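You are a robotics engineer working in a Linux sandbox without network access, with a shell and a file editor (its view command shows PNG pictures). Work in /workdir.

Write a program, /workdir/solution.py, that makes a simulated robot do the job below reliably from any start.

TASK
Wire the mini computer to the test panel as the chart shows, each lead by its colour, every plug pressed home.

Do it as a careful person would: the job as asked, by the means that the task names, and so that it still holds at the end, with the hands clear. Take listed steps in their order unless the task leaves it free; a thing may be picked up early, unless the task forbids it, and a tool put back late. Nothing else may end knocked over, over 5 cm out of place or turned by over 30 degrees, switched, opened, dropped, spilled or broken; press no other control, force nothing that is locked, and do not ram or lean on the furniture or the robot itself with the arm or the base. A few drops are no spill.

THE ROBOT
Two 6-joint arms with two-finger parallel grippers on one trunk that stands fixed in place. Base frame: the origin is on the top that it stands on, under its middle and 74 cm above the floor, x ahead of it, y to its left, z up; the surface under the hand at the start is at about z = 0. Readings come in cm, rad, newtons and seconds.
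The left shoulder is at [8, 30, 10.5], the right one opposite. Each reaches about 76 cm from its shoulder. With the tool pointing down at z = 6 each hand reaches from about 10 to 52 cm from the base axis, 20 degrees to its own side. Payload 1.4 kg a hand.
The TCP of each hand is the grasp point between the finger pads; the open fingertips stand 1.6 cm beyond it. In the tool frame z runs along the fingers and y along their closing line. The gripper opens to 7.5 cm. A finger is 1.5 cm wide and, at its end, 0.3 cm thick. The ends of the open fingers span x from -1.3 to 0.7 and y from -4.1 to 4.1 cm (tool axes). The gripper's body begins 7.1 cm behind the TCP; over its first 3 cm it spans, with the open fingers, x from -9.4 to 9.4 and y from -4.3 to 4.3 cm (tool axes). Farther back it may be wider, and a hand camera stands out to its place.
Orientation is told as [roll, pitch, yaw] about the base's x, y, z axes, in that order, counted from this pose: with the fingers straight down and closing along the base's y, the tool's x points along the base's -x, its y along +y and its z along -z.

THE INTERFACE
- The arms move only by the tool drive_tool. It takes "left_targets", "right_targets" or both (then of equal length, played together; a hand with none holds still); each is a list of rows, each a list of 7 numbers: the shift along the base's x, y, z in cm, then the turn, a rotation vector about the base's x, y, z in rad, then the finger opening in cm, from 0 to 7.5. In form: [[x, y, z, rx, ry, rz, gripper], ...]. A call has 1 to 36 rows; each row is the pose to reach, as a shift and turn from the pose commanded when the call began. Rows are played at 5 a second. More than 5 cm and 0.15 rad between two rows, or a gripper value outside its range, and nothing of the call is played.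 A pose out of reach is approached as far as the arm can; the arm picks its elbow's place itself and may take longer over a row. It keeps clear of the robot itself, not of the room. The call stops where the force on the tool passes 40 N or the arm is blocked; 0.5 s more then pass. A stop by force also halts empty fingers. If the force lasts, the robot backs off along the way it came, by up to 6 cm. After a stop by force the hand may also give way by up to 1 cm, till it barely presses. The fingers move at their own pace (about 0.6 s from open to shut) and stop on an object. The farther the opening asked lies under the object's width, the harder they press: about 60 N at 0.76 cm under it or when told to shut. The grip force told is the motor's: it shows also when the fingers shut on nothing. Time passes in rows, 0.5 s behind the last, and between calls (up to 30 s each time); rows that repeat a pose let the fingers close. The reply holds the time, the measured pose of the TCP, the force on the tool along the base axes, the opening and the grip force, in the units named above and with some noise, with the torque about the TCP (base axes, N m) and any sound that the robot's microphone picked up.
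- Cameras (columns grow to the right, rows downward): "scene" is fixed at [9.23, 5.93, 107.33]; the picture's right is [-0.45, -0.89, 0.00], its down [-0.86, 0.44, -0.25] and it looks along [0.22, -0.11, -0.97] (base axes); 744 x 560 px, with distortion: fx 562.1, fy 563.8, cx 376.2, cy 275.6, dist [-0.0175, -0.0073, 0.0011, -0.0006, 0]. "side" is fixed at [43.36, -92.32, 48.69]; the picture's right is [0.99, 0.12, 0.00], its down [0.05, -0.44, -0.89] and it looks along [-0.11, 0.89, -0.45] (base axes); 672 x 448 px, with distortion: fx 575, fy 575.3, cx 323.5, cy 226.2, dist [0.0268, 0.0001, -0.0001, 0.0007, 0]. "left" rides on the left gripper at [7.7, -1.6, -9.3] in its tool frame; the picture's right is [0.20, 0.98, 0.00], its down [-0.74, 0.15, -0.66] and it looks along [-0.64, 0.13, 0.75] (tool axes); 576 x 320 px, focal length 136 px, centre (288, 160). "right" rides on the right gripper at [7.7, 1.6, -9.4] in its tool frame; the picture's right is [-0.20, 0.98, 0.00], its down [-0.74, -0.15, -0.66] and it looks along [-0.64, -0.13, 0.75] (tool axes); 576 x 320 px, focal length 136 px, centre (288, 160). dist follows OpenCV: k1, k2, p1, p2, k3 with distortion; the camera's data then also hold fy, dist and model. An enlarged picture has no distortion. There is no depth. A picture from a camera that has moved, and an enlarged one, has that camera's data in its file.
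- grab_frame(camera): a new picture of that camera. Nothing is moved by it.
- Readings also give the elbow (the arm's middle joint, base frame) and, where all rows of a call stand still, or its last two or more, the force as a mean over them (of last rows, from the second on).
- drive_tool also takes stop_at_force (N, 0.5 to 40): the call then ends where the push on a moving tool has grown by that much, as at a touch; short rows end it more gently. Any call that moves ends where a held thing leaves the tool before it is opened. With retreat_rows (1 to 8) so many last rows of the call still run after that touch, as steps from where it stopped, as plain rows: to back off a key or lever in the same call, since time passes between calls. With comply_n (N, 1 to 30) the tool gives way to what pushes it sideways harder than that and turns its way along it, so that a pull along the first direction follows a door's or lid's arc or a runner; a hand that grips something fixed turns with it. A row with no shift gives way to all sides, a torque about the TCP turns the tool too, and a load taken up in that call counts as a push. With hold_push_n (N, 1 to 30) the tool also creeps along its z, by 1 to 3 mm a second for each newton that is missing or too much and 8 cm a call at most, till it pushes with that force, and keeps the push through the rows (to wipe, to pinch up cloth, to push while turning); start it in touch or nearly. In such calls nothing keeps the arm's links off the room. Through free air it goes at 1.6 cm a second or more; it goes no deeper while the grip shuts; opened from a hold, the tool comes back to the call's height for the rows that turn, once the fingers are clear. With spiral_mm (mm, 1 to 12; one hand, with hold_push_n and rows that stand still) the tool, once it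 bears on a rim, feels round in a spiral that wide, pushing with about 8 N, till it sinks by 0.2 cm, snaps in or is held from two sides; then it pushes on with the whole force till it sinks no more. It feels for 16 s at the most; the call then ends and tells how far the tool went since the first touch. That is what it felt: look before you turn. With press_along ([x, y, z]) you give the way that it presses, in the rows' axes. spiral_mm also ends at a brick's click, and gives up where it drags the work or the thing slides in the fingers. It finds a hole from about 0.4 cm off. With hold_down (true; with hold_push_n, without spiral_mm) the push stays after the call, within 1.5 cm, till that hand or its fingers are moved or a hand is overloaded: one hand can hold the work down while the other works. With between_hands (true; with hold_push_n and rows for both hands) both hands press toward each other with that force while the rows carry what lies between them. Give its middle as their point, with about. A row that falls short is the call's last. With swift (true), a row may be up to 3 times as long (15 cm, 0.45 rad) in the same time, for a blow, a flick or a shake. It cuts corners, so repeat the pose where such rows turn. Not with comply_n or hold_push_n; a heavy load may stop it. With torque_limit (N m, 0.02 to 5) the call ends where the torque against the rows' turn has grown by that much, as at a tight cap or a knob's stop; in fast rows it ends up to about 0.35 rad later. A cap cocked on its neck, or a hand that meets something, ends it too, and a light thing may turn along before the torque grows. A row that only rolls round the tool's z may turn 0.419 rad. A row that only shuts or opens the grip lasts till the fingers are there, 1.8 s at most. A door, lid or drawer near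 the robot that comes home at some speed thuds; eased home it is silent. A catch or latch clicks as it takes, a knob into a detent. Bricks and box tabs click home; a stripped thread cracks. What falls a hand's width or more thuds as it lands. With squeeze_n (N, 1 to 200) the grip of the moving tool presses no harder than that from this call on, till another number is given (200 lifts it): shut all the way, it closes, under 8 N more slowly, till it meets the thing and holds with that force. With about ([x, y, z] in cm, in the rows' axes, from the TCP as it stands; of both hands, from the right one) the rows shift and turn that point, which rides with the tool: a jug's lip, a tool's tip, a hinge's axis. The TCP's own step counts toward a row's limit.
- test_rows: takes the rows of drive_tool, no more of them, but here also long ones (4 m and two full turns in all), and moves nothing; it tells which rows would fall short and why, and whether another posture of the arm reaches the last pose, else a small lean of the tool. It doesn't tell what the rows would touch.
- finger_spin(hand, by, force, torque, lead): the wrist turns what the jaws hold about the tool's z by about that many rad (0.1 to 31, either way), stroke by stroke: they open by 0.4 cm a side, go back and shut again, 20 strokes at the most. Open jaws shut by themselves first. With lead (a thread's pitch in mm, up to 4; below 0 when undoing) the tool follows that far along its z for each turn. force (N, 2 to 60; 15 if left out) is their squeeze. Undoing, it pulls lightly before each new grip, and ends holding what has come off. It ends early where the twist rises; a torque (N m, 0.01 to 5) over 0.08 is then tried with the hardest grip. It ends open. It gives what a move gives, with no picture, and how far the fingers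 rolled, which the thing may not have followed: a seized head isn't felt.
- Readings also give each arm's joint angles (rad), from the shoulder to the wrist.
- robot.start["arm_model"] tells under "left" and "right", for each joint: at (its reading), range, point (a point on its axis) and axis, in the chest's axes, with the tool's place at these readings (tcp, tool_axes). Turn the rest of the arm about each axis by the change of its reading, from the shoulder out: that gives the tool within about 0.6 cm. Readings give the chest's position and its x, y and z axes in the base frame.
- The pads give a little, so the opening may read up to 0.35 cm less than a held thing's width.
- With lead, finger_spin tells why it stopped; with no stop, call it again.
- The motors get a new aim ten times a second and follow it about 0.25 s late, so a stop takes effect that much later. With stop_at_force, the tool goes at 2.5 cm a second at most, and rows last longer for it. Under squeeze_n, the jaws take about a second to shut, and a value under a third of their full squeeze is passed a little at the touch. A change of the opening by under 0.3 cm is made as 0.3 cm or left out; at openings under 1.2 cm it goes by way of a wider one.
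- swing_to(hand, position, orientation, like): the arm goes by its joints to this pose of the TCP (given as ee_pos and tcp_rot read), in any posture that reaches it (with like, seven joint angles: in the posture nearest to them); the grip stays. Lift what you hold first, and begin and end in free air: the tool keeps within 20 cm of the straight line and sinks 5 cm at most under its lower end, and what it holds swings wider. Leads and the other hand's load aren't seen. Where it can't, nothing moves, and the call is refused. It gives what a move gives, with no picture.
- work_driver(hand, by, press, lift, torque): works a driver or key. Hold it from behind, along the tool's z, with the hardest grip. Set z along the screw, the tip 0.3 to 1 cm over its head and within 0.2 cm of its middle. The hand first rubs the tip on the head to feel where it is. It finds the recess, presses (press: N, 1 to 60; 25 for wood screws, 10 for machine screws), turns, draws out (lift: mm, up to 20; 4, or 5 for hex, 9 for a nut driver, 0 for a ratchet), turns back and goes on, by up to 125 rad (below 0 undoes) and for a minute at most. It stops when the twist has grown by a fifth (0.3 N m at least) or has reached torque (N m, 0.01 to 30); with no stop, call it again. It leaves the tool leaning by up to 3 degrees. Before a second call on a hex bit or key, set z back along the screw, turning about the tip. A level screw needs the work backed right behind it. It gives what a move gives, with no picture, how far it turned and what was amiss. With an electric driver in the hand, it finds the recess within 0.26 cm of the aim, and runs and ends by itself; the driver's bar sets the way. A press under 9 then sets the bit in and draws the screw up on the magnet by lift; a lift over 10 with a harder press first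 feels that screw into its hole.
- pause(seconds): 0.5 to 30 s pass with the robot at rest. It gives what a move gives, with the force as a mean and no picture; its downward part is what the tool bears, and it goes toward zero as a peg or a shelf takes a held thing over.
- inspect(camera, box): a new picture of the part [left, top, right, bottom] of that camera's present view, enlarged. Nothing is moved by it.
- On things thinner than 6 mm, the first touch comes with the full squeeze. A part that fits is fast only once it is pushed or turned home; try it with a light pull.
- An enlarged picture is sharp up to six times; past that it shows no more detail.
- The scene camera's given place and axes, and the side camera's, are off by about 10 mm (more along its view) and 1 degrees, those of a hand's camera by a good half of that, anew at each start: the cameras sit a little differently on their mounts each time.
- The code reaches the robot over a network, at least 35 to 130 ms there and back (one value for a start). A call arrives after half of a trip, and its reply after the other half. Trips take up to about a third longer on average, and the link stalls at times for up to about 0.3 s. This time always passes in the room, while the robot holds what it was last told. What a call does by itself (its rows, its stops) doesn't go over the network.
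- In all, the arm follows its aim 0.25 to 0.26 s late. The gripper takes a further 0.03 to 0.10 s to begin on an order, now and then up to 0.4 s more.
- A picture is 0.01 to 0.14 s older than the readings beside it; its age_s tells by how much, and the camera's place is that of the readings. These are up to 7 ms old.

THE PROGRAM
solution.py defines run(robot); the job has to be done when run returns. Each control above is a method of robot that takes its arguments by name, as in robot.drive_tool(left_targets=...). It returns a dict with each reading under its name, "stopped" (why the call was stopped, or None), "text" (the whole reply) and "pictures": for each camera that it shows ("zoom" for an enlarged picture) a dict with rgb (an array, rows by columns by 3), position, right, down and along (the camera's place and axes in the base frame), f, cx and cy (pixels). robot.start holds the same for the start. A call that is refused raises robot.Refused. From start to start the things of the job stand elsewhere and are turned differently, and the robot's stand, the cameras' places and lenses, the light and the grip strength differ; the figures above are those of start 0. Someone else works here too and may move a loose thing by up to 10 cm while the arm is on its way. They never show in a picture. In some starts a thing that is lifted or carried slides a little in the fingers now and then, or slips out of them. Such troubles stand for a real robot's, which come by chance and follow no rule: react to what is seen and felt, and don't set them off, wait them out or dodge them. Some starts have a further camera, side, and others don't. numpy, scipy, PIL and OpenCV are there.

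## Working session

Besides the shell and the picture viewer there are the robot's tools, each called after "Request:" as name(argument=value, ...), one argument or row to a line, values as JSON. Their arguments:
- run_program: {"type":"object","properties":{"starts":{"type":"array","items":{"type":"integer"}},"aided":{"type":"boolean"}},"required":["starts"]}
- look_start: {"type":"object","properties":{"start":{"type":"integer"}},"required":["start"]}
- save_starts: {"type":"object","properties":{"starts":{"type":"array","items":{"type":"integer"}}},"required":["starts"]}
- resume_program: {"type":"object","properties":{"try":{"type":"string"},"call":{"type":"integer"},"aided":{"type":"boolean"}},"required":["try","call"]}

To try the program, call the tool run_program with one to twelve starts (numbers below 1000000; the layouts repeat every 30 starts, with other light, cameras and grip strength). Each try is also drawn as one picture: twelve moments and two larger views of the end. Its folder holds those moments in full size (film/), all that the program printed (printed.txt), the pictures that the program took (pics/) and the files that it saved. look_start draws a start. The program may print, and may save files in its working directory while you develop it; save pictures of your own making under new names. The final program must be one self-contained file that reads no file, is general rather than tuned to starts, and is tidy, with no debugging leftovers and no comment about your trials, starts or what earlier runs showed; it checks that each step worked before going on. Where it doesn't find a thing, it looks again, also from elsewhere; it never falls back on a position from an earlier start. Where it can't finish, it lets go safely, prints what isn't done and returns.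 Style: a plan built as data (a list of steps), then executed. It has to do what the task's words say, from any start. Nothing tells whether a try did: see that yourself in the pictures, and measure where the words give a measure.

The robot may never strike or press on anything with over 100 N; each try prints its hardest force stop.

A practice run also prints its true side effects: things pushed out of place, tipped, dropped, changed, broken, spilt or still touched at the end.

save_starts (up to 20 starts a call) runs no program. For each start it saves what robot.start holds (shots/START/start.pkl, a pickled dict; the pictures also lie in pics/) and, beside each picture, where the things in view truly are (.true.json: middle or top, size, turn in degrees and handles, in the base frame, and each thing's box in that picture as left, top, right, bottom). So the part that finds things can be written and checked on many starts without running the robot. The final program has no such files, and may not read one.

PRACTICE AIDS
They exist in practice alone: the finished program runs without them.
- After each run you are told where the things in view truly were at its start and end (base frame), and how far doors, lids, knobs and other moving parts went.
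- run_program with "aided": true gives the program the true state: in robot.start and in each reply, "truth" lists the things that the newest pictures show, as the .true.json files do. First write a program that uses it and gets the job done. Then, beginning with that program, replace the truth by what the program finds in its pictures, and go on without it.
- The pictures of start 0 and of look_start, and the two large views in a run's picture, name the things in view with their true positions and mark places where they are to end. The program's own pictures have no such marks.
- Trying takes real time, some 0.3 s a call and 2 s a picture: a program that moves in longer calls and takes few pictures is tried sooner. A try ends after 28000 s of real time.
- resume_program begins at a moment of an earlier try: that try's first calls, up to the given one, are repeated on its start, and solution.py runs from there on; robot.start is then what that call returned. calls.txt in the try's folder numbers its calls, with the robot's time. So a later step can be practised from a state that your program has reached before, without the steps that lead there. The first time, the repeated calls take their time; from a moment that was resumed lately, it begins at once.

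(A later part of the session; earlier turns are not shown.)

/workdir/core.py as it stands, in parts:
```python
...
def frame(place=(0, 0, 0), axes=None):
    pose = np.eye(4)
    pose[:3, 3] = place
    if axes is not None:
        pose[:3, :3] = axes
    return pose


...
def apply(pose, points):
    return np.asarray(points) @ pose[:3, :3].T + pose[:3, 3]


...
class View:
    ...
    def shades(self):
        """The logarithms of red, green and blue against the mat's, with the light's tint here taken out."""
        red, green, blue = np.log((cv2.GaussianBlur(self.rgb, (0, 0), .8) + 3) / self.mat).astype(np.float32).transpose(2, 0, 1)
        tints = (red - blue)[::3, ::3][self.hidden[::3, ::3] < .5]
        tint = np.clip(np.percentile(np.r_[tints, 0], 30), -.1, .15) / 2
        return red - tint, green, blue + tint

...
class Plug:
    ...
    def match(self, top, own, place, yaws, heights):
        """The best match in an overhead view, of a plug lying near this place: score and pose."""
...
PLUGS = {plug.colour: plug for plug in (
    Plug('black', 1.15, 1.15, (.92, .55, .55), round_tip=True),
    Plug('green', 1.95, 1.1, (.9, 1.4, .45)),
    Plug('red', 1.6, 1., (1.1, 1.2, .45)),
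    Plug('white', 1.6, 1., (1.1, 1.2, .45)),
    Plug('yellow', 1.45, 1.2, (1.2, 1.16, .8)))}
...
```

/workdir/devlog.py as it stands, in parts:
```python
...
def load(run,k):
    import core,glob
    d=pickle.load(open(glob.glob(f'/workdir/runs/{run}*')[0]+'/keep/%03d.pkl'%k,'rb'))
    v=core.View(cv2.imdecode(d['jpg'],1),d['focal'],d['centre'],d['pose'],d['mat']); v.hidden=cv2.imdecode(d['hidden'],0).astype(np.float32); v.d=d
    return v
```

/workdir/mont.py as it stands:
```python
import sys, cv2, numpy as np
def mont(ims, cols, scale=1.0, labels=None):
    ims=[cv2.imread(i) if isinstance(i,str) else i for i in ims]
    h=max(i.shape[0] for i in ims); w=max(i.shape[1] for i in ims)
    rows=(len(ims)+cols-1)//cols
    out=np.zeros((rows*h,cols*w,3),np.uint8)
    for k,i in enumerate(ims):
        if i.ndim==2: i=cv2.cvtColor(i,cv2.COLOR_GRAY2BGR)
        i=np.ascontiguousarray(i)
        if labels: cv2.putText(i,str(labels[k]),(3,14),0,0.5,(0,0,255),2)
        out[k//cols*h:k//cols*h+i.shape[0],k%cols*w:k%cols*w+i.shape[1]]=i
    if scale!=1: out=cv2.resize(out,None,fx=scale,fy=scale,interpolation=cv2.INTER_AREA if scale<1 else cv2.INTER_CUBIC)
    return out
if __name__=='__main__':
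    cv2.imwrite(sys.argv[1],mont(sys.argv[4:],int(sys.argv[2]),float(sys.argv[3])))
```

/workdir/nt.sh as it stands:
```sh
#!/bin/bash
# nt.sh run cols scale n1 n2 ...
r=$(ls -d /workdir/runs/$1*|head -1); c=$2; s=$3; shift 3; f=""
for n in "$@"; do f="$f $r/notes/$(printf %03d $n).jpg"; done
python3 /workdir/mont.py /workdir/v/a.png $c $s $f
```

```bash
cd /workdir; ./nt.sh 022_start4 3 1 32 33 34 44 45 46 91 92 93 50 51 52
```

```text
(no output)
```

View /workdir/v/a.png

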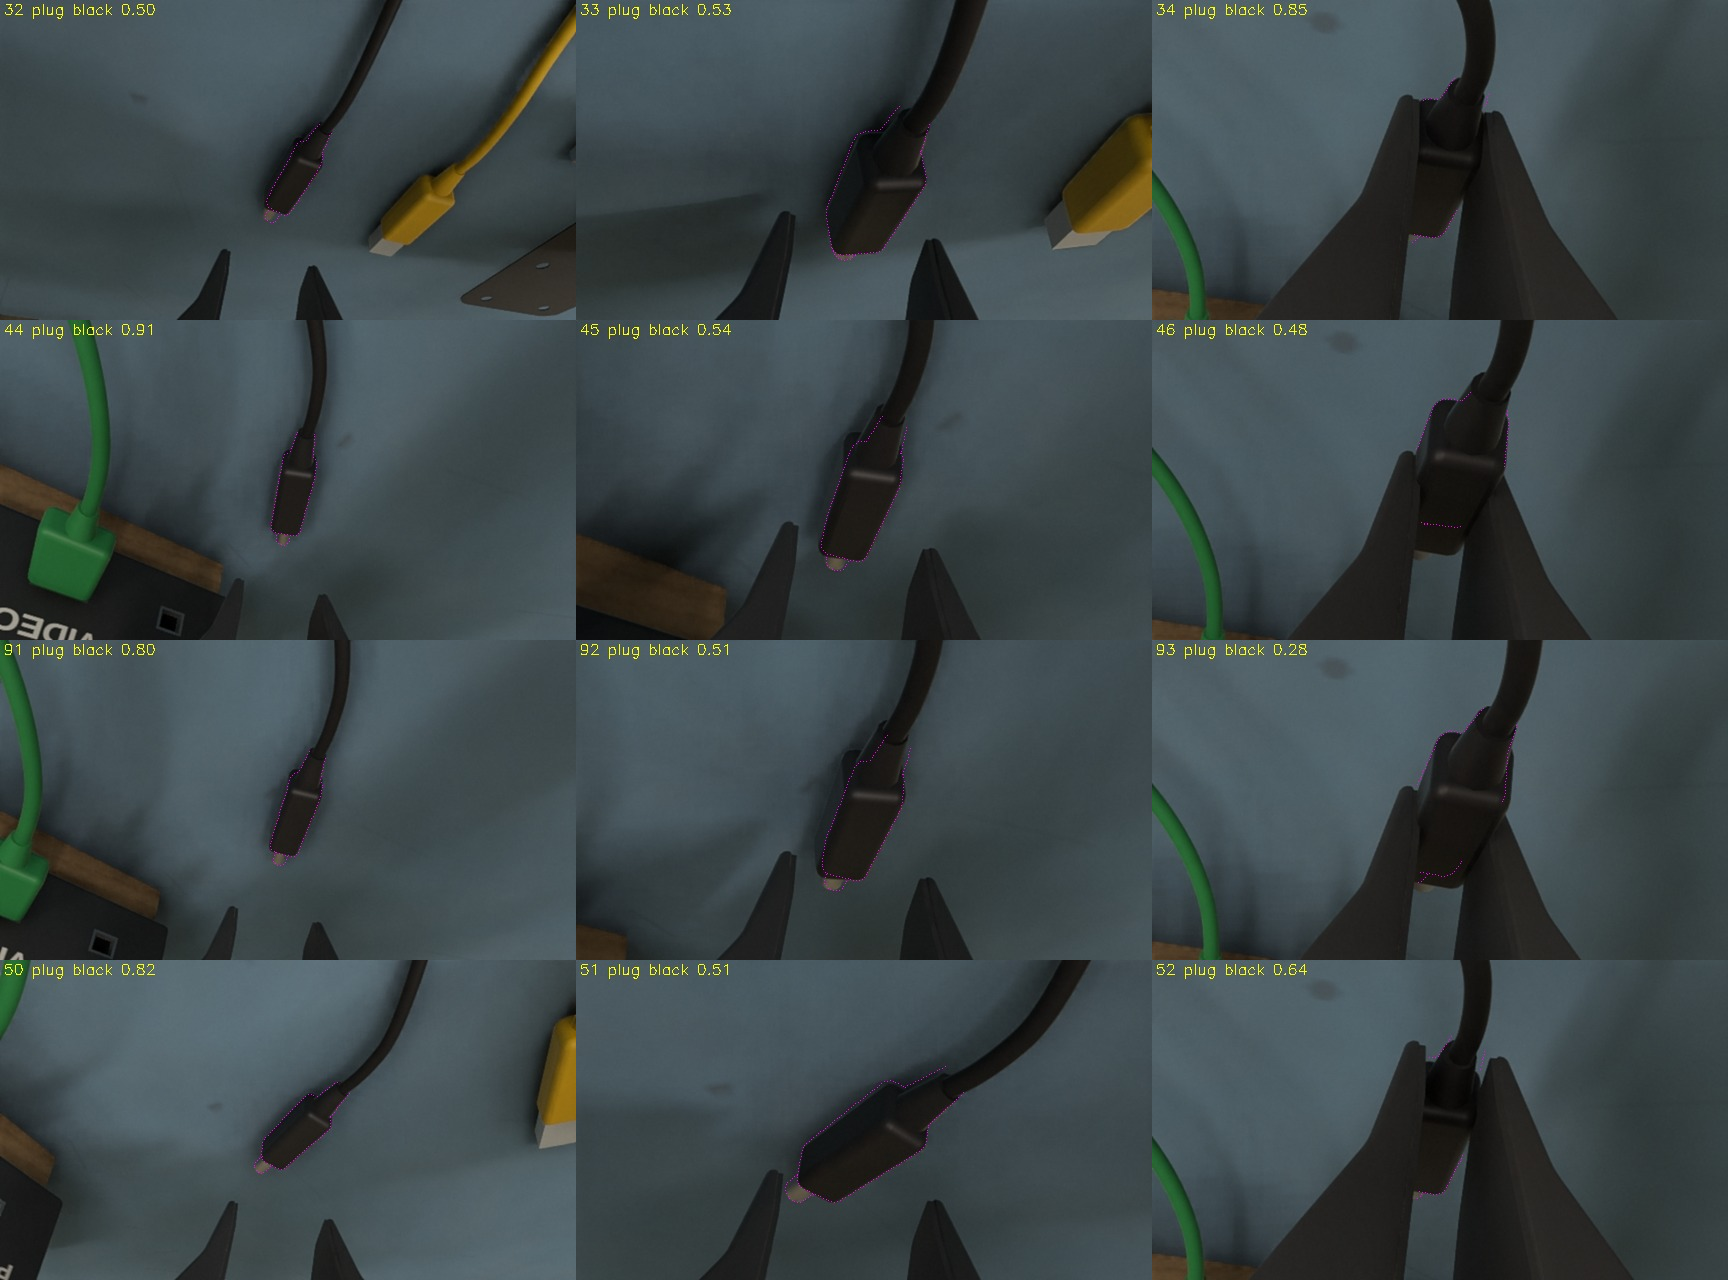

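```bash
cd /workdir; cat > t6.py <<'E'
import sys, numpy as np, cv2, core, devlog
run=sys.argv[1]; ks=[int(a) for a in sys.argv[2:]]
rows=[]
for k in ks:
    v=devlog.load(run,k); r,g,b=v.shades()
    lum=(r+g+b)/3
    a=(255*(v.rgb/120).clip(0,1)**.6)[...,::-1].astype(np.uint8)
    c=cv2.applyColorMap((255*((lum+2)/2).clip(0,1)).astype(np.uint8),cv2.COLORMAP_JET)
    d=cv2.applyColorMap((255*((r-b+.2)/.8).clip(0,1)).astype(np.uint8),cv2.COLORMAP_JET)
    rows.append(np.hstack([a,c,d]))
cv2.imwrite('v/a.png',np.vstack(rows))
E
python3 t6.py 022_start4 34 46 91 92
```

```text
(no output)
```

View /workdir/v/a.png

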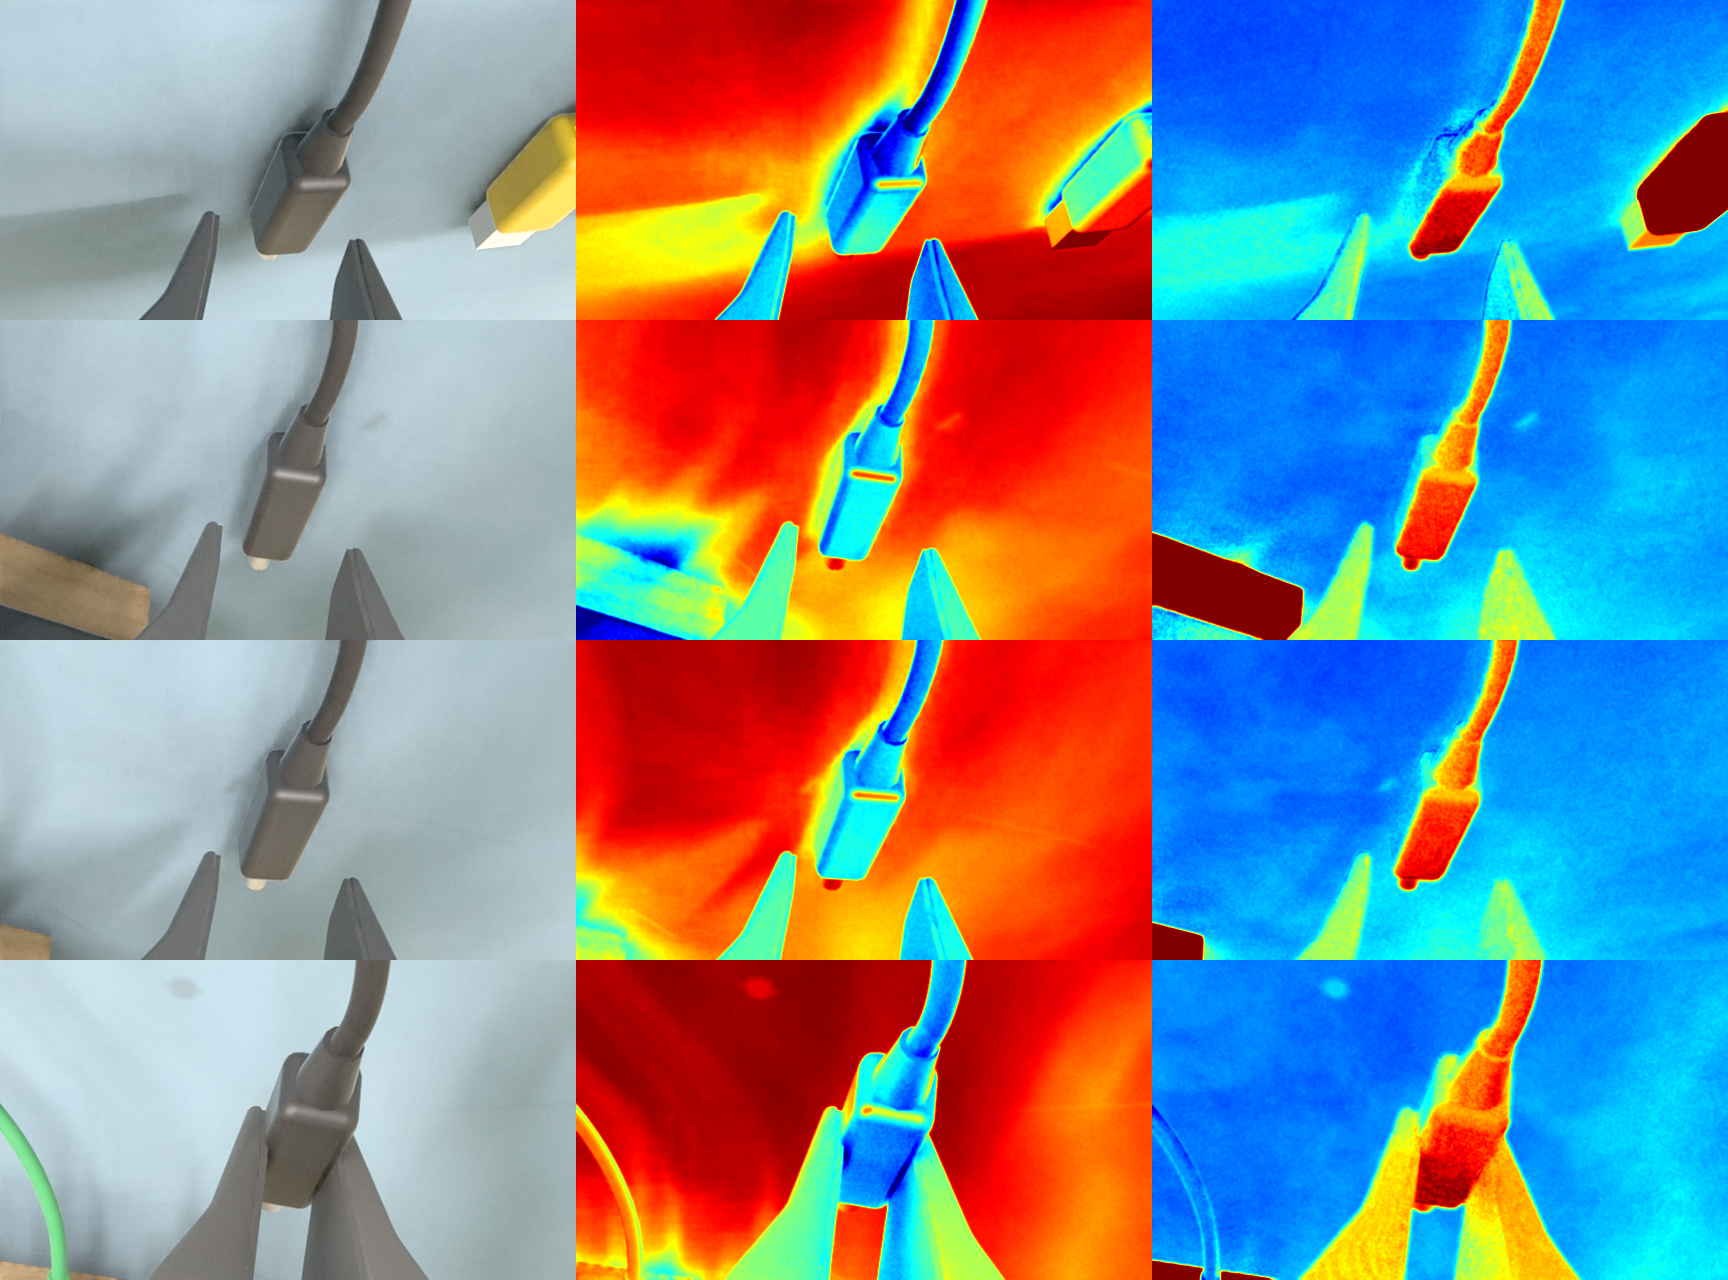

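```bash
cd /workdir; sed -n '164,266p' runs/022_start4*/out.txt | sed -E 's/ +/ /g; s/wall.*//' | cut -c1-170
```

```text
lying 0.888 [28.75 20.98 0.72] [-1.08 0.1 54.64]
 play left 13 t 202.7 at [28.45 20.21 1.96] err [ 0.78 0.36 0.5 1.7 -0.87 0.46] F [-1.3, 0.5, 1.2] gap 3.3 
 play left 4 t 204.3 at [28.44 20.19 1.96] err [ 0.77 0.34 0.5 1.7 -0.87 0.46] F [-0.9, 1.2, 0.7] gap 1.88 
grip -0.07 [-0.35 -0.22 0.08]
 play left 5 t 205.9 at [28.06 20.42 7.19] err [ 0.53 0.48 -0.27 2.32 0.31 0.32] F [0.7, -0.6, -1.5] gap 1.88 
 play left 10 t 208.6 at [23.09 23.6 8.51] err [ 0.66 0.2 0.4 1.17 -1.31 0.8 ] F [1.4, -1.8, 0.6] gap 1.88 
 note 29 plug green 0.82 keep 30
held 0.817 [ 0.12 0.01 0.05 0.05 -0.06 0.57]
 play left 5 t 210.4 at [30.23 23.19 6.18] err [ 0.37 -0.09 0.25 0.05 0.01 0.43] F [1.5, -2.1, 1.4] gap 1.88 
 note 30 face 8/8 keep 31
sight 8
 play left 12 t 213.8 at [31.62 23.69 6.04] err [ 0.44 0.31 0.08 0.53 -0.94 0.54] F [0.2, -0.2, 0.5] gap 1.88 
 note 31 face 9/9 keep 32
sight 9
tip [-0.67 -0.02 -0.04 -0.19 -1.17 0.08]
 play left 11 t 216.9 at [32.15 23.62 6.17] err [ 0.2 0.28 0.14 0.58 -0.38 0.38] F [-1.3, 0.2, 0.9] gap 1.88 
tip [-0.11 -0.05 0.04 -0.05 0.21 -0.15]
 play left 11 t 219.8 at [32.26 23.56 6.18] err [ 0.52 0.26 0.11 0.5 -0.94 0.47] F [-0.1, 0.1, 0.3] gap 1.88 
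 play left 1 t 220.6 at [32.27 23.65 6.16] err [ 0.42 0.41 0.08 0.67 -0.49 0.67] F [0.5, -0.2, 1.1] gap 1.88 
tip [ 0.01 -0.01 0.03 -0.1 -0.01 -0.06]
 play left 19 t 223.5 at [33.13 23.73 6.25] err [ 1.27 0.4 0.19 0.95 -2.32 1.06] F [1.2, -2.1, -3.6] gap 1.88 snap 
STOP stopped in row 12 (left hand): the arm was blocked; the commanded pose is now the measured one
 play left 1 t 224.3 at [33. 23.6 6.13] err [ 0.28 0.2 -0.01 0.57 -0.31 0.18] F [1.1, -0.4, -1.5] gap 1.88 
tip [ 0.77 -0.04 0.05 0.23 -1.44 0.09]
 play left 4 t 226.0 at [33. 23.57 6.13] err [ 0.28 0.17 -0.01 0.57 -0.31 0.18] F [0.5, 0.6, 0.1] gap 3.2 
DONE green snap
 play left 3 t 227.2 at [31.48 23.57 12.14] err [ 0.76 0.17 -0. 0.43 -1.5 -0.22] F [-0.3, -0.1, -1.4] gap 3.2 
STEP left plug the black lead into POWER 227.2 
 play left 18 t 231.6 at [23.15 30.59 6.74] err [ 0.5 -0.04 0.54 0.4 0.71 -0.61] F [0.7, -0.7, 1.0] gap 2.57 
 note 32 plug black 0.50 keep 33
lying 0.571 [22.2 32.62 -0.19] [14.31 -4.93 80.32]
grasp [ 0. -0.46 0. ]
 play left 16 t 235.8 at [22.84 31.24 2.78] err [ 0.46 0.23 0.14 1.08 0.57 -0.09] F [0.7, -0.4, -0.4] gap 2.57 
 note 33 plug black 0.53 keep 34
lying 0.572 [22.34 30.9 0.82] [-0.68 1.56 81.51]
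 play left 15 t 239.7 at [22.33 30.02 1.97] err [0.56 0.5 0.46 1.95 0.23 0.14] F [-0.4, 0.0, 2.1] gap 2.57 
 play left 4 t 241.4 at [22.35 29.95 1.95] err [ 0.58 0.43 0.44 1.88 0.13 -0.13] F [-0.6, 1.5, 1.1] gap 1.09 
grip -0.06 [-0.17 -0.17 0.11]
 play left 5 t 243.0 at [21.93 29.9 7.34] err [ 0.26 0.36 -0.16 2.07 1.35 -0.01] F [0.0, 0.9, -1.8] gap 1.09 
 play left 14 t 246.5 at [22.1 27.96 8.02] err [-0.09 0.2 -0.08 0.81 -0.11 0.78] F [-2.5, 0.0, -2.2] gap 1.09 
 note 34 plug black 0.85 keep 35
held 0.846 [ 0.41 -0.03 0.13 0.2 -1.6 -0.03]
 play left 4 t 248.1 at [29.66 27.48 6.37] err [ 0.26 -0.23 0.51 -0.3 -0.5 -0.05] F [0.4, -1.6, 1.3] gap 1.09 
 note 35 face 9/9 keep 36
sight 9
 play left 12 t 251.4 at [30.98 27.71 5.92] err [ 0.25 0.09 0.07 0.17 -0.56 0.08] F [-0.2, 0.2, 0.3] gap 1.09 
 note 36 face 8/8 keep 37
sight 8
tip [-0.92 -0.27 0. -0.64 -0.73 -0.59]
 play left 11 t 254.6 at [31.06 27.87 5.86] err [ 0.32 0.15 0.01 0.29 -0.71 -0.05] F [-0.6, 0.3, 0.0] gap 1.09 
tip [-0.77 -0.03 -0.04 -0.09 -0.4 -0.28]
 play left 11 t 257.4 at [31.55 27.92 5.82] err [-0.07 0.21 -0.14 0.66 0.26 0.07] F [-0.7, 0.4, 0.1] gap 1.09 
tip [-0.31 0.05 -0.2 0.34 0.86 0. ]
 play left 11 t 260.3 at [31.11 27.89 5.95] err [ 0.39 0.16 0.05 0.53 -0.71 0.02] F [0.0, -0.9, 0.1] gap 1.09 
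 note 37 face 8/8 keep 38
sight 8
tip [-0.81 0.01 -0. 0.28 -0.16 0.05]
 play left 11 t 263.4 at [31.54 27.9 5.84] err [-0.05 0.21 -0.08 0.77 0.05 0.2 ] F [-0.3, -0.6, 0.2] gap 1.09 
tip [-0.34 0.05 -0.14 0.3 0.73 0.14]
 play left 11 t 266.2 at [31.53 27.93 5.85] err [ 0.35 0.19 0.05 0.47 -0.67 0.13] F [0.5, 0.2, -0.8] gap 1.09 
 play left 1 t 267.0 at [31.54 27.86 5.85] err [ 0.37 0.09 0.04 0.46 -0.67 -0.27] F [0.0, -0.6, 0.1] gap 1.09 
tip [-0.34 0. -0.13 0.29 0.73 -0.03]
 play left 19 t 269.9 at [31.62 27.92 6.12] err [ 0.44 0.22 0.31 0.35 -1.24 0.19] F [-1.6, -1.8, 0.6] gap 1.09 
STOP stopped in row 11 (left hand): the arm was blocked; the commanded pose is now the measured one
 play left 1 t 270.7 at [31.52 27.88 6.07] err [ 0.26 0.12 -0.01 0.37 -0.5 -0.03] F [-0.4, -0.1, 0.2] gap 1.09 
tip [-0.34 0.03 0.11 0.1 0.33 0.11]
 play left 3 t 271.9 at [31.52 27.88 6.07] err [ 0.26 0.12 -0.01 0.37 -0.5 -0.03] F [1.0, -1.0, 0.2] gap 1.09 
 play left 4 t 273.4 at [22.35 28.4 7.55] err [ 0.58 0.42 -0.55 1.19 -0.6 -0.44] F [-0.2, 0.6, -2.2] gap 1.09 
 note 38 plug black 0.85 keep 39
held 0.85 [-0.01 -0.01 0.02 -0.05 -0.39 -0.27]
 play left 4 t 275.0 at [29.75 27.97 5.68] err [ 0.37 0.07 -0.12 0.26 0.28 0.18] F [2.3, -1.2, 0.7] gap 1.09 
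 note 39 face 8/8 keep 40
sight 8
 play left 12 t 278.3 at [31.15 27.94 5.71] err [ 0.43 0.19 -0.17 0.66 -0.49 -0.12] F [0.1, -0.5, -0.5] gap 1.09 
 note 40 face 7/7 keep 41
sight 7
tip [-0.79 0.01 -0.23 0.25 0.22 -0.21]
 play left 11 t 281.4 at [31.1 27.93 5.82] err [ 0.44 0.24 -0.16 0.64 -0.58 -0.17] F [0.3, 0.2, 0.2] gap 1.09 
tip [-0.77 0.05 -0.05 0.03 -0.04 -0.1 ]
 play left 11 t 284.2 at [31.57 27.85 5.76] err [-0.01 0.22 -0.33 1. 0.55 -0.08] F [0.1, -0.7, -0.2] gap 1.09 
tip [-0.32 -0.01 -0.21 0.34 0.99 0.03]
 play left 11 t 287.0 at [31.11 27.88 5.92] err [ 0.42 0.23 -0.11 0.68 -0.53 -0. ] F [0.0, -0.9, -0.9] gap 1.09 
 note 41 face 8/8 keep 42
sight 8
tip [-0.79 -0.05 -0.01 0.12 -0.19 0.11]
 play left 11 t 290.1 at [31.58 27.94 5.72] err [ 0.01 0.28 -0.35 1.01 0.58 -0.02] F [-0.6, -0.2, 1.6] gap 1.09 
tip [-0.33 0.04 -0.26 0.32 1.08 -0.01]
 play left 11 t 293.0 at [31.11 27.93 5.85] err [ 0.44 0.26 -0.16 0.83 -0.5 -0.1 ] F [0.2, -0.7, 0.5] gap 1.09 
 note 42 face 8/8 keep 43
sight 8
tip [-0.8 0.03 -0.1 0.12 0.1 -0.12]
 play left 11 t 296.1 at [31.56 27.86 5.85] err [ 0.03 0.26 -0.25 0.96 0.39 0.08] F [-0.1, -0.6, 0.6] gap 1.09 
tip [-0.3 0.01 -0.12 0.16 0.83 0.14]
 play left 11 t 298.9 at [31.55 27.85 5.86] err [ 0.4 0.24 -0.16 0.79 -0.44 -0.04] F [1.3, -0.7, 0.0] gap 1.09 
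 play left 1 t 299.7 at [31.55 27.85 5.85] err [ 0.41 0.25 -0.18 0.69 -0.44 -0.15] F [0.6, -0.2, 0.0] gap 1.09 
tip [-0.31 -0. -0.12 0.06 0.83 0.15]
 play left 19 t 302.6 at [31.67 27.91 6.13] err [ 0.53 0.31 0.11 0.73 -1.01 0.11] F [-1.6, -1.2, 0.8] gap 1.09 
STOP stopped in row 12 (left hand): the arm was blocked; the commanded pose is now the measured one
 play left 1 t 303.4 at [31.59 27.81 6.11] err [ 0.33 0.15 -0.18 0.79 -0.27 -0.2 ] F [0.2, -0.3, -0.4] gap 1.09 
tip [-0.24 -0.03 0.16 0.01 0.44 0.25]
SETBACK the plug does not go in
 play left 3 t 304.6 at [31.58 27.81 6.11] err [ 0.32 0.15 -0.18 0.79 -0.27 -0.2 ] F [-1.1, -1.1, -0.9] gap 1.09 
bed [29.72 29.12 0.57] 34.377 4.277
```

```bash
cd /workdir; ./nt.sh 022_start4 3 1 35 36 37 39 40 41
```

```text
(no output)
```

View /workdir/v/a.png

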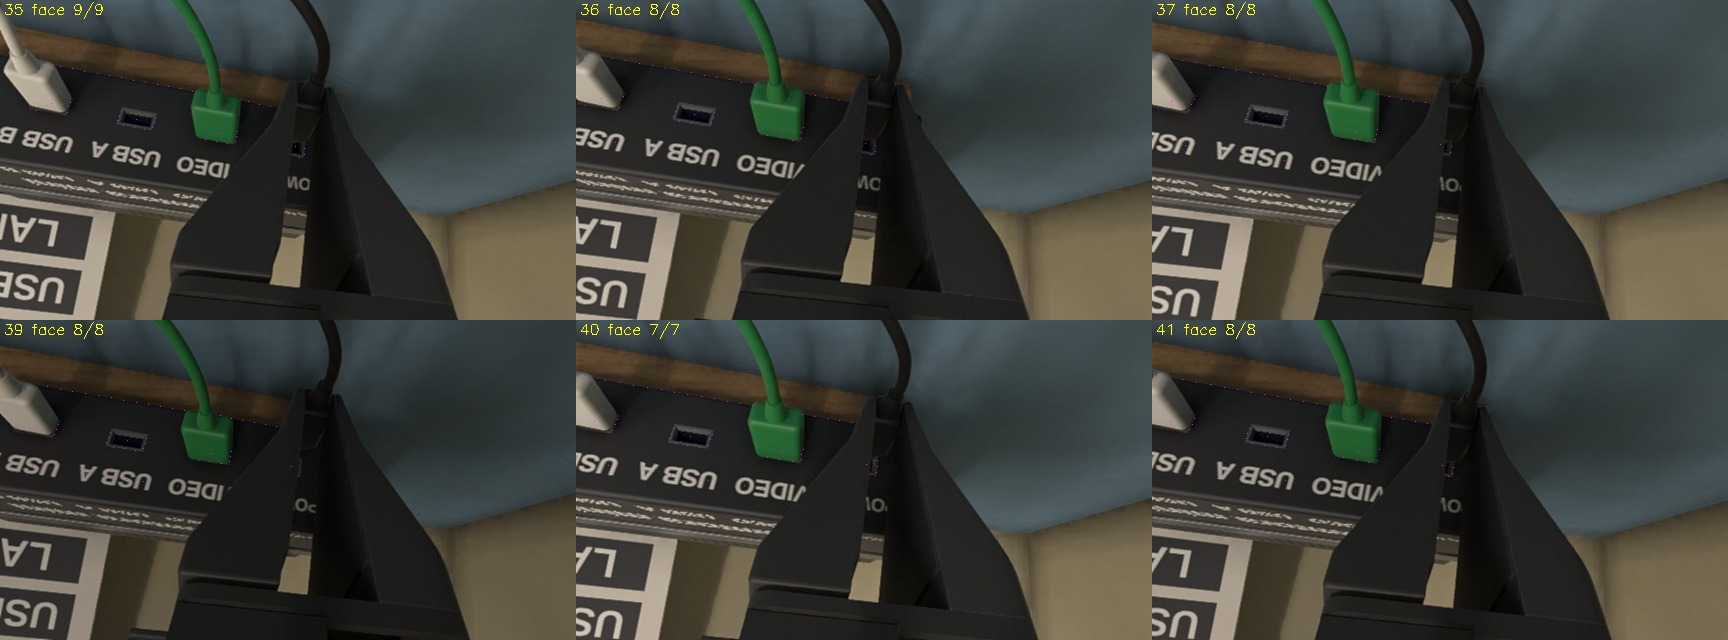

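```bash
cd /workdir; cat > t7.py <<'E'
import re,glob,sys,numpy as np
L=dict(black=.92,green=.9,red=1.1,white=1.1,yellow=1.2)
out=[]
for r in sorted(sum([glob.glob('runs/%s*/out.txt'%a) for a in sys.argv[1:]],[])):
    tips=[];held=None;side=None
    for l in open(r):
        if l.startswith('STEP'): side=l.split()[1]; tips=[]
        if l.startswith('held'): held=l.strip(); 
        if l.startswith('tip'): tips.append(np.array(re.findall(r'-?\d+\.?\d*',l),float))
        if l.startswith('DONE') and tips:
            c=l.split()[1]; t=tips[-1].copy(); t[0]-=L[c]
            out.append((c,side,r.split('/')[1],t[:6],len(tips),re.sub(' +',' ',held)))
np.set_printoptions(precision=2,suppress=True)
for o in sorted(out,key=lambda o:o[:3]): print(*o)
E
python3 t7.py 02[0-2] 019; ls runs | tail -20
```

```text
014_start0
015_start3
016_start0
016_start3
017_start3
017_start7
018_start13
018_start20
018_start23
018_start25
018_start27
018_start29
018_start7
018_start9
019_start0
020_start0
021_start0
022_start18
022_start4
022_start9Traceback (most recent call last):
  File "/workdir/t7.py", line 14, in <module>
    for o in sorted(out,key=lambda o:o[:3]): print(*o)
             ~~~~~~^^^^^^^^^^^^^^^^^^^^^^^^
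TypeError: '<' not supported between instances of 'str' and 'NoneType'
```

```bash
cd /workdir; python3 t7.py 021 022
```

```text
black left 021_start0 [-0.29  0.02  0.04 -0.27 -1.12  0.3 ] 7 held 0.398 [ 0.04 -0.02 0.01 0.17 -1.48 0.37]
black left 022_start18 [ 0.11 -0.1   0.15 -0.49 -1.79 -0.26] 5 held 0.698 [-0.13 0.03 0.24 0.03 -2.55 0.11]
black left 022_start9 [-0.09 -0.    0.08 -0.32 -1.52  0.1 ] 10 held 0.784 [-0.1 -0.01 0.04 0.33 0.19 -0.1 ]
black right 021_start0 [-0.16 -0.16  0.05  0.04 -1.12 -0.35] 5 held 0.331 [ 0.39 -0.05 -0.26 -0.24 0.94 -1.88]
black right 022_start18 [ 0.28 -0.05 -0.   -0.13 -2.23 -0.59] 5 held 0.623 [-0.39 -0.03 0.15 0.12 0.89 0.64]
black right 022_start4 [-0.15  0.03  0.1   0.41 -1.   -0.34] 5 held 0.549 [-0.11 0.01 0.04 -0.04 -0.81 -0.29]
black right 022_start9 [-0.38 -0.01  0.25 -0.41 -1.01 -0.31] 8 held 0.674 [ 0.19 0.01 -0.11 -0.74 -2.74 -1.23]
green left 021_start0 [-0.03  0.04  0.01 -0.09 -1.28  0.3 ] 5 held 0.752 [-0.04 0.02 0.01 0.59 0.35 0.43]
green left 022_start18 [-0.13 -0.03  0.12 -0.73 -1.08  0.33] 5 held 0.821 [ 0.01 0.01 0.13 -0.15 0.11 0.61]
green left 022_start4 [-0.13 -0.04  0.05  0.23 -1.44  0.09] 4 held 0.817 [ 0.12 0.01 0.05 0.05 -0.06 0.57]
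green left 022_start9 [-0.03 -0.01  0.12 -0.58 -1.45  0.57] 5 held 0.922 [ 0.2 0.02 -0.01 0.81 -0.46 0.77]
green right 021_start0 [-0.08 -0.04  0.07  0.33 -1.3  -0.07] 5 held 0.872 [ 0.31 0.01 -0.03 0.17 -0.05 -0.13]
green right 022_start18 [-0.14 -0.03  0.08 -0.21 -1.1  -0.77] 6 held 0.806 [-0.11 -0.02 -0.06 0.26 -0.46 -0.98]
green right 022_start4 [-0.09  0.03  0.06  0.01 -1.16 -0.38] 5 held 0.855 [-0.05 0. 0.04 0.43 0.78 -0.16]
green right 022_start9 [-0.21 -0.13  0.07 -0.1  -1.03 -0.56] 7 held 0.934 [-0.14 -0.03 0.02 -0.01 -0.59 -1.71]
red left 021_start0 [ 0.03  0.04 -0.04 -0.23 -1.62  0.88] 5 held 0.7 [ 0.08 0.02 -0.1 0.16 -0.22 0.62]
red left 022_start18 [-0.08 -0.2   0.07 -0.18 -1.7   0.11] 5 held 0.783 [ 0.11 0. -0.38 0.69 1.92 0.09]
red left 022_start4 [ 0.1   0.18  0.07  0.33 -2.15  0.87] 4 held 0.747 [ 0.26 0.01 -0.02 1.1 -0.2 0.01]
red left 022_start9 [ 0.07 -0.05  0.15 -0.94 -1.84  0.11] 4 held 0.781 [ 0.12 0.02 -0.22 1.66 -0.25 0.55]
red right 021_start0 [ 0.1   0.05  0.05  0.14 -2.01  0.23] 5 held 0.696 [ 0.2 -0. -0.04 0.46 -0.42 0.44]
red right 022_start18 [ 0.04  0.16  0.01  0.19 -2.26  0.25] 4 held 0.845 [ 0.09 -0.02 -0.01 -0.19 -0.74 -0.18]
red right 022_start4 [ 0.07  0.02 -0.01  0.06 -2.01 -0.23] 4 held 0.863 [ 0.01 -0. -0.04 0.51 -0.44 0.14]
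red right 022_start9 [ 0.04  0.04  0.07  0.42 -1.85  0.21] 6 held 0.926 [-0.07 -0.02 0.04 0.03 0.16 -0.09]
white left 021_start0 [-0.12 -0.12 -0.07 -0.54 -1.36  0.35] 5 held 0.75 [ 0.05 0. -0.11 0.29 -0.34 0.35]
white left 022_start18 [ 0.06 -0.09  0.09 -0.29 -2.23  0.66] 5 held 0.527 [ 0.19 0.01 0.01 -0.45 -0.44 0.16]
white left 022_start4 [ 0.06  0.25  0.13  0.12 -1.9   1.03] 5 held 0.626 [ 0.31 0.03 -0.03 0.08 -0.31 0.82]
white left 022_start9 [ 0.06  0.07  0.09 -0.58 -1.55  0.65] 5 held 0.554 [ 0.13 0.01 -0.02 0.39 -0.6 0.51]
white right 021_start0 [ 0.    0.03  0.17  0.32 -1.86  0.12] 5 held 0.71 [ 0.39 0.01 -0.02 -0.5 -0.98 0.02]
white right 022_start18 [-0.08  0.05  0.03  0.65 -1.58 -0.07] 5 held 0.641 [ 0.07 -0. -0.06 -0.35 -0.9 -0.04]
white right 022_start4 [-0.09  0.02  0.09  0.36 -1.75 -0.42] 5 held 0.589 [ 0.03 -0.01 -0.09 -0.28 -0.29 -0.46]
white right 022_start9 [-0.02 -0.09  0.06 -0.2  -1.67 -0.4 ] 5 held 0.851 [ 0.1 -0.01 0. 0.27 -0.37 -0.44]
yellow left 021_start0 [-0.18 -0.07  0.03 -0.5  -1.28  0.65] 5 held 0.689 [ 0.07 -0.01 -0.01 0.95 -1.1 0.26]
yellow left 022_start18 [-0.05 -0.04  0.13 -0.2  -1.92  0.32] 5 held 0.692 [ 0.15 -0.01 0.03 0.83 -1.01 0.04]
yellow left 022_start4 [-0.15 -0.08  0.09 -0.3  -1.77  0.89] 4 held 0.701 [ 0.29 -0.03 0.03 0.99 -1.3 -0.5 ]
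yellow left 022_start9 [-0.11 -0.13  0.1  -0.23 -1.82  0.29] 10 held 0.678 [ 0.03 -0.01 -0.01 0.45 -0.08 -0.29]
yellow right 021_start0 [-0.02  0.13  0.22  0.01 -1.99  0.57] 8 held 0.864 [ 0.03 0.01 -0.02 -1.12 0.2 0.38]
yellow right 022_start18 [-0.07  0.12  0.1   0.35 -1.86  0.17] 6 held 0.733 [-0.02 -0.01 0.01 -0.21 -0.93 -0.08]
yellow right 022_start4 [-0.04 -0.06  0.04  0.09 -1.68 -0.05] 5 held 0.723 [ 0.15 -0.01 -0.05 -0.8 -0.16 -0.3 ]
yellow right 022_start9 [ 0.01 -0.06  0.14  0.02 -2.21  0.25] 5 held 0.908 [-0.09 -0.03 0.01 -0.35 -0.63 -1.2 ]
```

```bash
cd /workdir; grep -n "^STEP left plug the black" runs/022_start4*/out.txt | cut -c1-70; sed -n '334,388p' runs/022_start4*/out.txt | grep -E "^tip|^held|STOP|SETB" | sed -E 's/ +/ /g; s/wall.*//' | cut -c1-100; echo; awk '/^STEP left plug the black lead into POWER 798/{f=1} /^STEP left stand/{f=0} f' runs/022_start4*/out.txt | grep -E "^tip|^held|STOP|SETB" | sed -E 's/ +/ /g; s/wall.*//' | cut -c1-100 | head -40
```

```text
191:STEP left plug the black lead into POWER 227.2 wall 420/27
271:STEP left plug the black lead into POWER 310.7 wall 666/29
318:STEP left plug the black lead into POWER 357.2 wall 769/32
391:STEP left plug the black lead into POWER 431.8 wall 1016/35
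560:STEP left plug the black lead into POWER 616.6 wall 1417/47
612:STEP left plug the black lead into POWER 667.9 wall 1542/51
697:STEP left plug the black lead into POWER 748.5 wall 1800/58
751:STEP left plug the black lead into POWER 798.2 wall 1922/61
1182:STEP left plug the black lead into POWER 1251.7 wall 3018/100
1204:STEP left plug the black lead into POWER 1278.7 wall 3072/101
1289:STEP left plug the black lead into POWER 1360.0 wall 3287/108
1315:STEP left plug the black lead into POWER 1386.6 wall 3337/110
held 0.641 [ 0.58 -0.03 0.02 0.7 -2.78 0.6 ]
tip [-0.9 0.15 -0.19 0.04 0.57 -0.15]
tip [-0.8 0.18 -0.01 -0.02 0.01 -0.17]
tip [-0.8 0.27 -0.42 0.12 1.84 0.07]
tip [-0.85 0.21 -0.04 0.01 0.05 0.07]
tip [-0.73 0.26 -0.44 0.2 1.87 -0.01]
tip [-0.88 0.25 -0.11 0.12 0.01 0.17]
tip [-0.77 0.2 -0.44 0.28 2.17 -0. ]
held 0.854 [ 0.14 0.01 -0.06 0.11 1.11 0.53]
tip [-0.75 -0.24 0.11 0.07 0.01 0. ]
tip [-0.63 -0.12 -0.48 0.18 1.85 -0. ]
tip [-0.83 -0.24 -0.02 0.11 0.03 0.08]
tip [-0.66 -0.13 -0.43 0.21 1.78 0.05]
tip [-0.82 -0.17 -0.06 0.06 0. -0.11]
tip [-0.62 -0.11 -0.43 0.05 1.64 -0.02]
SETBACK the plug does not go in

held 0.703 [ 0.16 0.08 0.19 -0.21 -0.49 1.76]
tip [-1.01 -0.04 -0.02 0.08 0.39 -0.11]
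tip [-0.87 -0.01 0.17 -0.1 -0. 0.02]
tip [-0.1 0.01 0.02 0.02 0.51 0.06]
tip [-0.86 -0.05 0.19 0.14 -0.2 -0.02]
tip [-0.18 0.06 -0. 0.01 0.59 0.13]
tip [-0.77 -0.01 0.1 0.08 0.18 0.01]
tip [-0.17 0.1 -0.01 0.09 0.65 0.24]
held 0.895 [ 0.12 -0.04 0.07 0.25 -1.27 -0.83]
tip [-0.87 -0.1 -0.16 0.05 -0.03 0.05]
tip [-0.05 0.07 -0.33 0.18 0.23 0.1 ]
tip [-0.05 0.08 -0.33 0.19 0.34 0.1 ]
STOP stopped in row 11 (left hand): the arm was blocked; the commanded pose is now the measured one
tip [-0.03 0.08 0. -0.01 -0.16 0.41]
SETBACK the plug does not go in
```

```bash
cd /workdir; cat > t8.py <<'E'
import re,glob,sys,numpy as np
L=dict(black=.92,green=.9,red=1.1,white=1.1,yellow=1.2)
out=[]
for r in sorted(sum([glob.glob('runs/%s*/out.txt'%a) for a in sys.argv[1:]],[])):
    tips=[];held=None;side=None
    for l in open(r):
        if l.startswith('STEP'): side=l.split()[1]; tips=[]
        if l.startswith('tip'): tips.append(np.array(re.findall(r'-?\d+\.?\d*',l),float))
        if l.startswith('DONE') and tips:
            c=l.split()[1]; t=tips[-1].copy(); t[0]-=L[c]
            out.append((c,side,r.split('/')[1],*[x[:3]-t[:3] for x in tips[-4:-1]],t[:3]))
np.set_printoptions(precision=2,suppress=True,formatter={'float':lambda x:'%5.2f'%x})
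for o in sorted(out,key=lambda o:o[:3]): print('%-6s %-5s %-11s'%o[:3],*o[3:])
E
python3 t8.py 021 022
```

```text
black  left  021_start0  [-0.58  0.01 -0.04] [ 0.01  0.00 -0.02] [ 0.04 -0.01 -0.02] [-0.29  0.02  0.04]
black  left  022_start18 [-0.95  0.15 -0.12] [-0.07  0.03 -0.08] [ 0.05  0.11 -0.08] [ 0.11 -0.10  0.15]
black  left  022_start9  [-0.65  0.20 -0.04] [ 0.01  0.08 -0.09] [ 0.08 -0.01 -0.05] [-0.09 -0.00  0.08]
black  right 021_start0  [-0.64  0.12 -0.02] [ 0.02  0.03 -0.13] [ 0.06  0.15 -0.12] [-0.16 -0.16  0.05]
black  right 022_start18 [-1.04  0.07  0.08] [-0.22  0.05  0.03] [-0.03  0.00  0.00] [ 0.28 -0.05 -0.00]
black  right 022_start4  [-0.58  0.05 -0.06] [-0.01 -0.02 -0.06] [ 0.00  0.05 -0.06] [-0.15  0.03  0.10]
black  right 022_start9  [-0.42  0.01 -0.26] [ 0.08  0.00 -0.25] [ 0.11  0.02 -0.13] [-0.38 -0.01  0.25]
green  left  021_start0  [-0.78 -0.03 -0.09] [-0.07 -0.03 -0.03] [-0.01 -0.11 -0.05] [-0.03  0.04  0.01]
green  left  022_start18 [-0.56 -0.01 -0.06] [-0.01  0.06 -0.05] [ 0.07  0.13 -0.01] [-0.13 -0.03  0.12]
green  left  022_start4  [-0.54  0.02 -0.09] [ 0.02 -0.01 -0.01] [ 0.14  0.03 -0.02] [-0.13 -0.04  0.05]
green  left  022_start9  [-0.69 -0.05 -0.05] [-0.09  0.04 -0.15] [-0.05  0.05 -0.14] [-0.03 -0.01  0.12]
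green  right 021_start0  [-0.71  0.10 -0.08] [-0.07  0.01 -0.03] [ 0.05  0.03 -0.06] [-0.08 -0.04  0.07]
green  right 022_start18 [-0.74 -0.19 -0.15] [ 0.00  0.07 -0.04] [ 0.01  0.18 -0.05] [-0.14 -0.03  0.08]
green  right 022_start4  [-0.62 -0.09  0.01] [ 0.02 -0.03 -0.02] [ 0.08  0.02 -0.04] [-0.09  0.03  0.06]
green  right 022_start9  [-0.46  0.10 -0.01] [ 0.07  0.12 -0.02] [ 0.13  0.12 -0.01] [-0.21 -0.13  0.07]
red    left  021_start0  [-0.83 -0.02  0.04] [-0.01 -0.04  0.03] [ 0.03  0.02 -0.04] [ 0.03  0.04 -0.04]
red    left  022_start18 [-0.63  0.17 -0.10] [ 0.04  0.20 -0.14] [ 0.12  0.06 -0.04] [-0.08 -0.20  0.07]
red    left  022_start4  [-0.98 -0.18 -0.12] [-0.08 -0.18 -0.11] [ 0.03 -0.12 -0.10] [ 0.10  0.18  0.07]
red    left  022_start9  [-0.92 -0.01 -0.22] [-0.11  0.01 -0.17] [ 0.04 -0.09 -0.11] [ 0.07 -0.05  0.15]
red    right 021_start0  [-0.86 -0.05 -0.05] [-0.04 -0.11 -0.08] [ 0.12 -0.09 -0.04] [ 0.10  0.05  0.05]
red    right 022_start18 [-0.87 -0.18 -0.09] [ 0.04 -0.15 -0.04] [ 0.10  0.08 -0.05] [ 0.04  0.16  0.01]
red    right 022_start4  [-0.90  0.06  0.08] [-0.02 -0.03 -0.08] [ 0.22  0.05 -0.03] [ 0.07  0.02 -0.01]
red    right 022_start9  [-0.86 -0.09 -0.17] [ 0.03 -0.08 -0.07] [ 0.11 -0.15 -0.03] [ 0.04  0.04  0.07]
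white  left  021_start0  [-0.68  0.18  0.08] [ 0.12  0.16 -0.01] [ 0.19  0.19  0.00] [-0.12 -0.12 -0.07]
white  left  022_start18 [-0.86  0.19 -0.01] [-0.09  0.14 -0.19] [ 0.07 -0.04 -0.04] [ 0.06 -0.09  0.09]
white  left  022_start4  [-0.88 -0.26 -0.13] [-0.04 -0.22 -0.12] [ 0.02 -0.27 -0.11] [ 0.06  0.25  0.13]
white  left  022_start9  [-0.81 -0.07 -0.03] [-0.07  0.08 -0.23] [ 0.10  0.01 -0.07] [ 0.06  0.07  0.09]
white  right 021_start0  [-0.82  0.00 -0.17] [ 0.03 -0.02 -0.14] [ 0.12  0.05 -0.12] [ 0.00  0.03  0.17]
white  right 022_start18 [-0.71 -0.05  0.01] [ 0.04 -0.12  0.01] [ 0.12 -0.08  0.01] [-0.08  0.05  0.03]
white  right 022_start4  [-0.60  0.03 -0.04] [-0.04 -0.17 -0.25] [-0.05 -0.12 -0.25] [-0.09  0.02  0.09]
white  right 022_start9  [-0.72  0.11 -0.09] [ 0.04  0.06 -0.04] [ 0.06  0.01 -0.03] [-0.02 -0.09  0.06]
yellow left  021_start0  [-0.66  0.12 -0.09] [ 0.19  0.09 -0.04] [ 0.20  0.01 -0.03] [-0.18 -0.07  0.03]
yellow left  022_start18 [-0.55  0.12 -0.07] [ 0.10  0.02 -0.11] [ 0.23  0.04 -0.04] [-0.05 -0.04  0.13]
yellow left  022_start4  [-0.72  0.09 -0.15] [ 0.16  0.14 -0.07] [ 0.28  0.14 -0.07] [-0.15 -0.08  0.09]
yellow left  022_start9  [-0.68  0.12 -0.12] [ 0.12  0.05 -0.10] [ 0.23 -0.03 -0.03] [-0.11 -0.13  0.10]
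yellow right 021_start0  [-0.76 -0.03 -0.29] [-0.06 -0.09 -0.30] [ 0.14 -0.07 -0.19] [-0.02  0.13  0.22]
yellow right 022_start18 [-0.64 -0.12 -0.07] [ 0.08 -0.13 -0.06] [ 0.11 -0.10 -0.04] [-0.07  0.12  0.10]
yellow right 022_start4  [-0.72 -0.01  0.01] [ 0.10  0.10 -0.10] [ 0.27  0.06 -0.04] [-0.04 -0.06  0.04]
yellow right 022_start9  [-0.74  0.04 -0.03] [ 0.06 -0.03 -0.07] [ 0.14 -0.02 -0.04] [ 0.01 -0.06  0.14]
```

```bash
cd /workdir; cat > t9.py <<'E'
# dataset of close views of lying plugs
import re,glob,sys,numpy as np,pickle
from scipy.spatial.transform import Rotation
import core
data=[]
for r in sorted(sum([glob.glob('runs/%s*/out.txt'%a) for a in sys.argv[1:]],[])):
    run=r.split('/')[1]; last=None; n=0
    for l in open(r):
        m=re.match(r'\s+note (\d+) plug (\w+) ([\d.]+) keep (\d+)',l)
        if m: last=m
        if l.startswith('STEP') or l.startswith('grip') or l.startswith('SHIFT'): n=0
        if l.startswith('lying') and last:
            x=np.array(re.findall(r'-?\d+\.?\d*',l),float)
            if len(x)!=7: continue
            pose=core.frame(x[1:4],Rotation.from_euler('xyz',x[4:7],True).as_matrix())@core.frame(-core.MIDDLE)
            data.append(dict(run=run,colour=last[2],keep=int(last[4]),share=float(last[3]),sure=x[0],pose=pose,n=n)); n+=1
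pickle.dump(data,open('lying.pkl','wb'))
import collections
print(collections.Counter((d['run'],d['colour']=='black') for d in data))
for c in core.PLUGS:
  for n in (0,1):
    z=np.array([[core.apply(d['pose'],core.MIDDLE)[2]-core.PLUGS[c].height/2,d['share']] for d in data if d['colour']==c and d['n']==n and d['sure']>.34]); print(c,n,len(z),z.mean(0).round(2),z.std(0).round(2))
E
python3 t9.py 019 02[012]; grep -m3 -E "^lying|note.*plug" runs/018_start7/out.txt
```

```text
Counter({('020_start0', False): 26, ('022_start4', True): 26, ('022_start4', False): 23, ('021_start0', False): 22, ('022_start9', False): 21, ('022_start18', False): 20, ('022_start9', True): 8, ('020_start0', True): 4, ('021_start0', True): 4, ('022_start18', True): 4})
black 0 23 [0.02 0.82] [0.31 0.09]
black 1 23 [-0.19  0.57] [0.42 0.09]
green 0 12 [0.04 0.88] [0.25 0.04]
green 1 12 [-0.06  0.82] [0.18 0.07]
red 0 12 [0.1  0.96] [0.18 0.02]
red 1 11 [0.04 0.93] [0.17 0.06]
white 0 14 [0.13 0.94] [0.27 0.07]
white 1 13 [0.11 0.9 ] [0.23 0.05]
yellow 0 18 [0.04 0.93] [0.12 0.04]
yellow 1 18 [0.07 0.88] [0.1  0.07]
```

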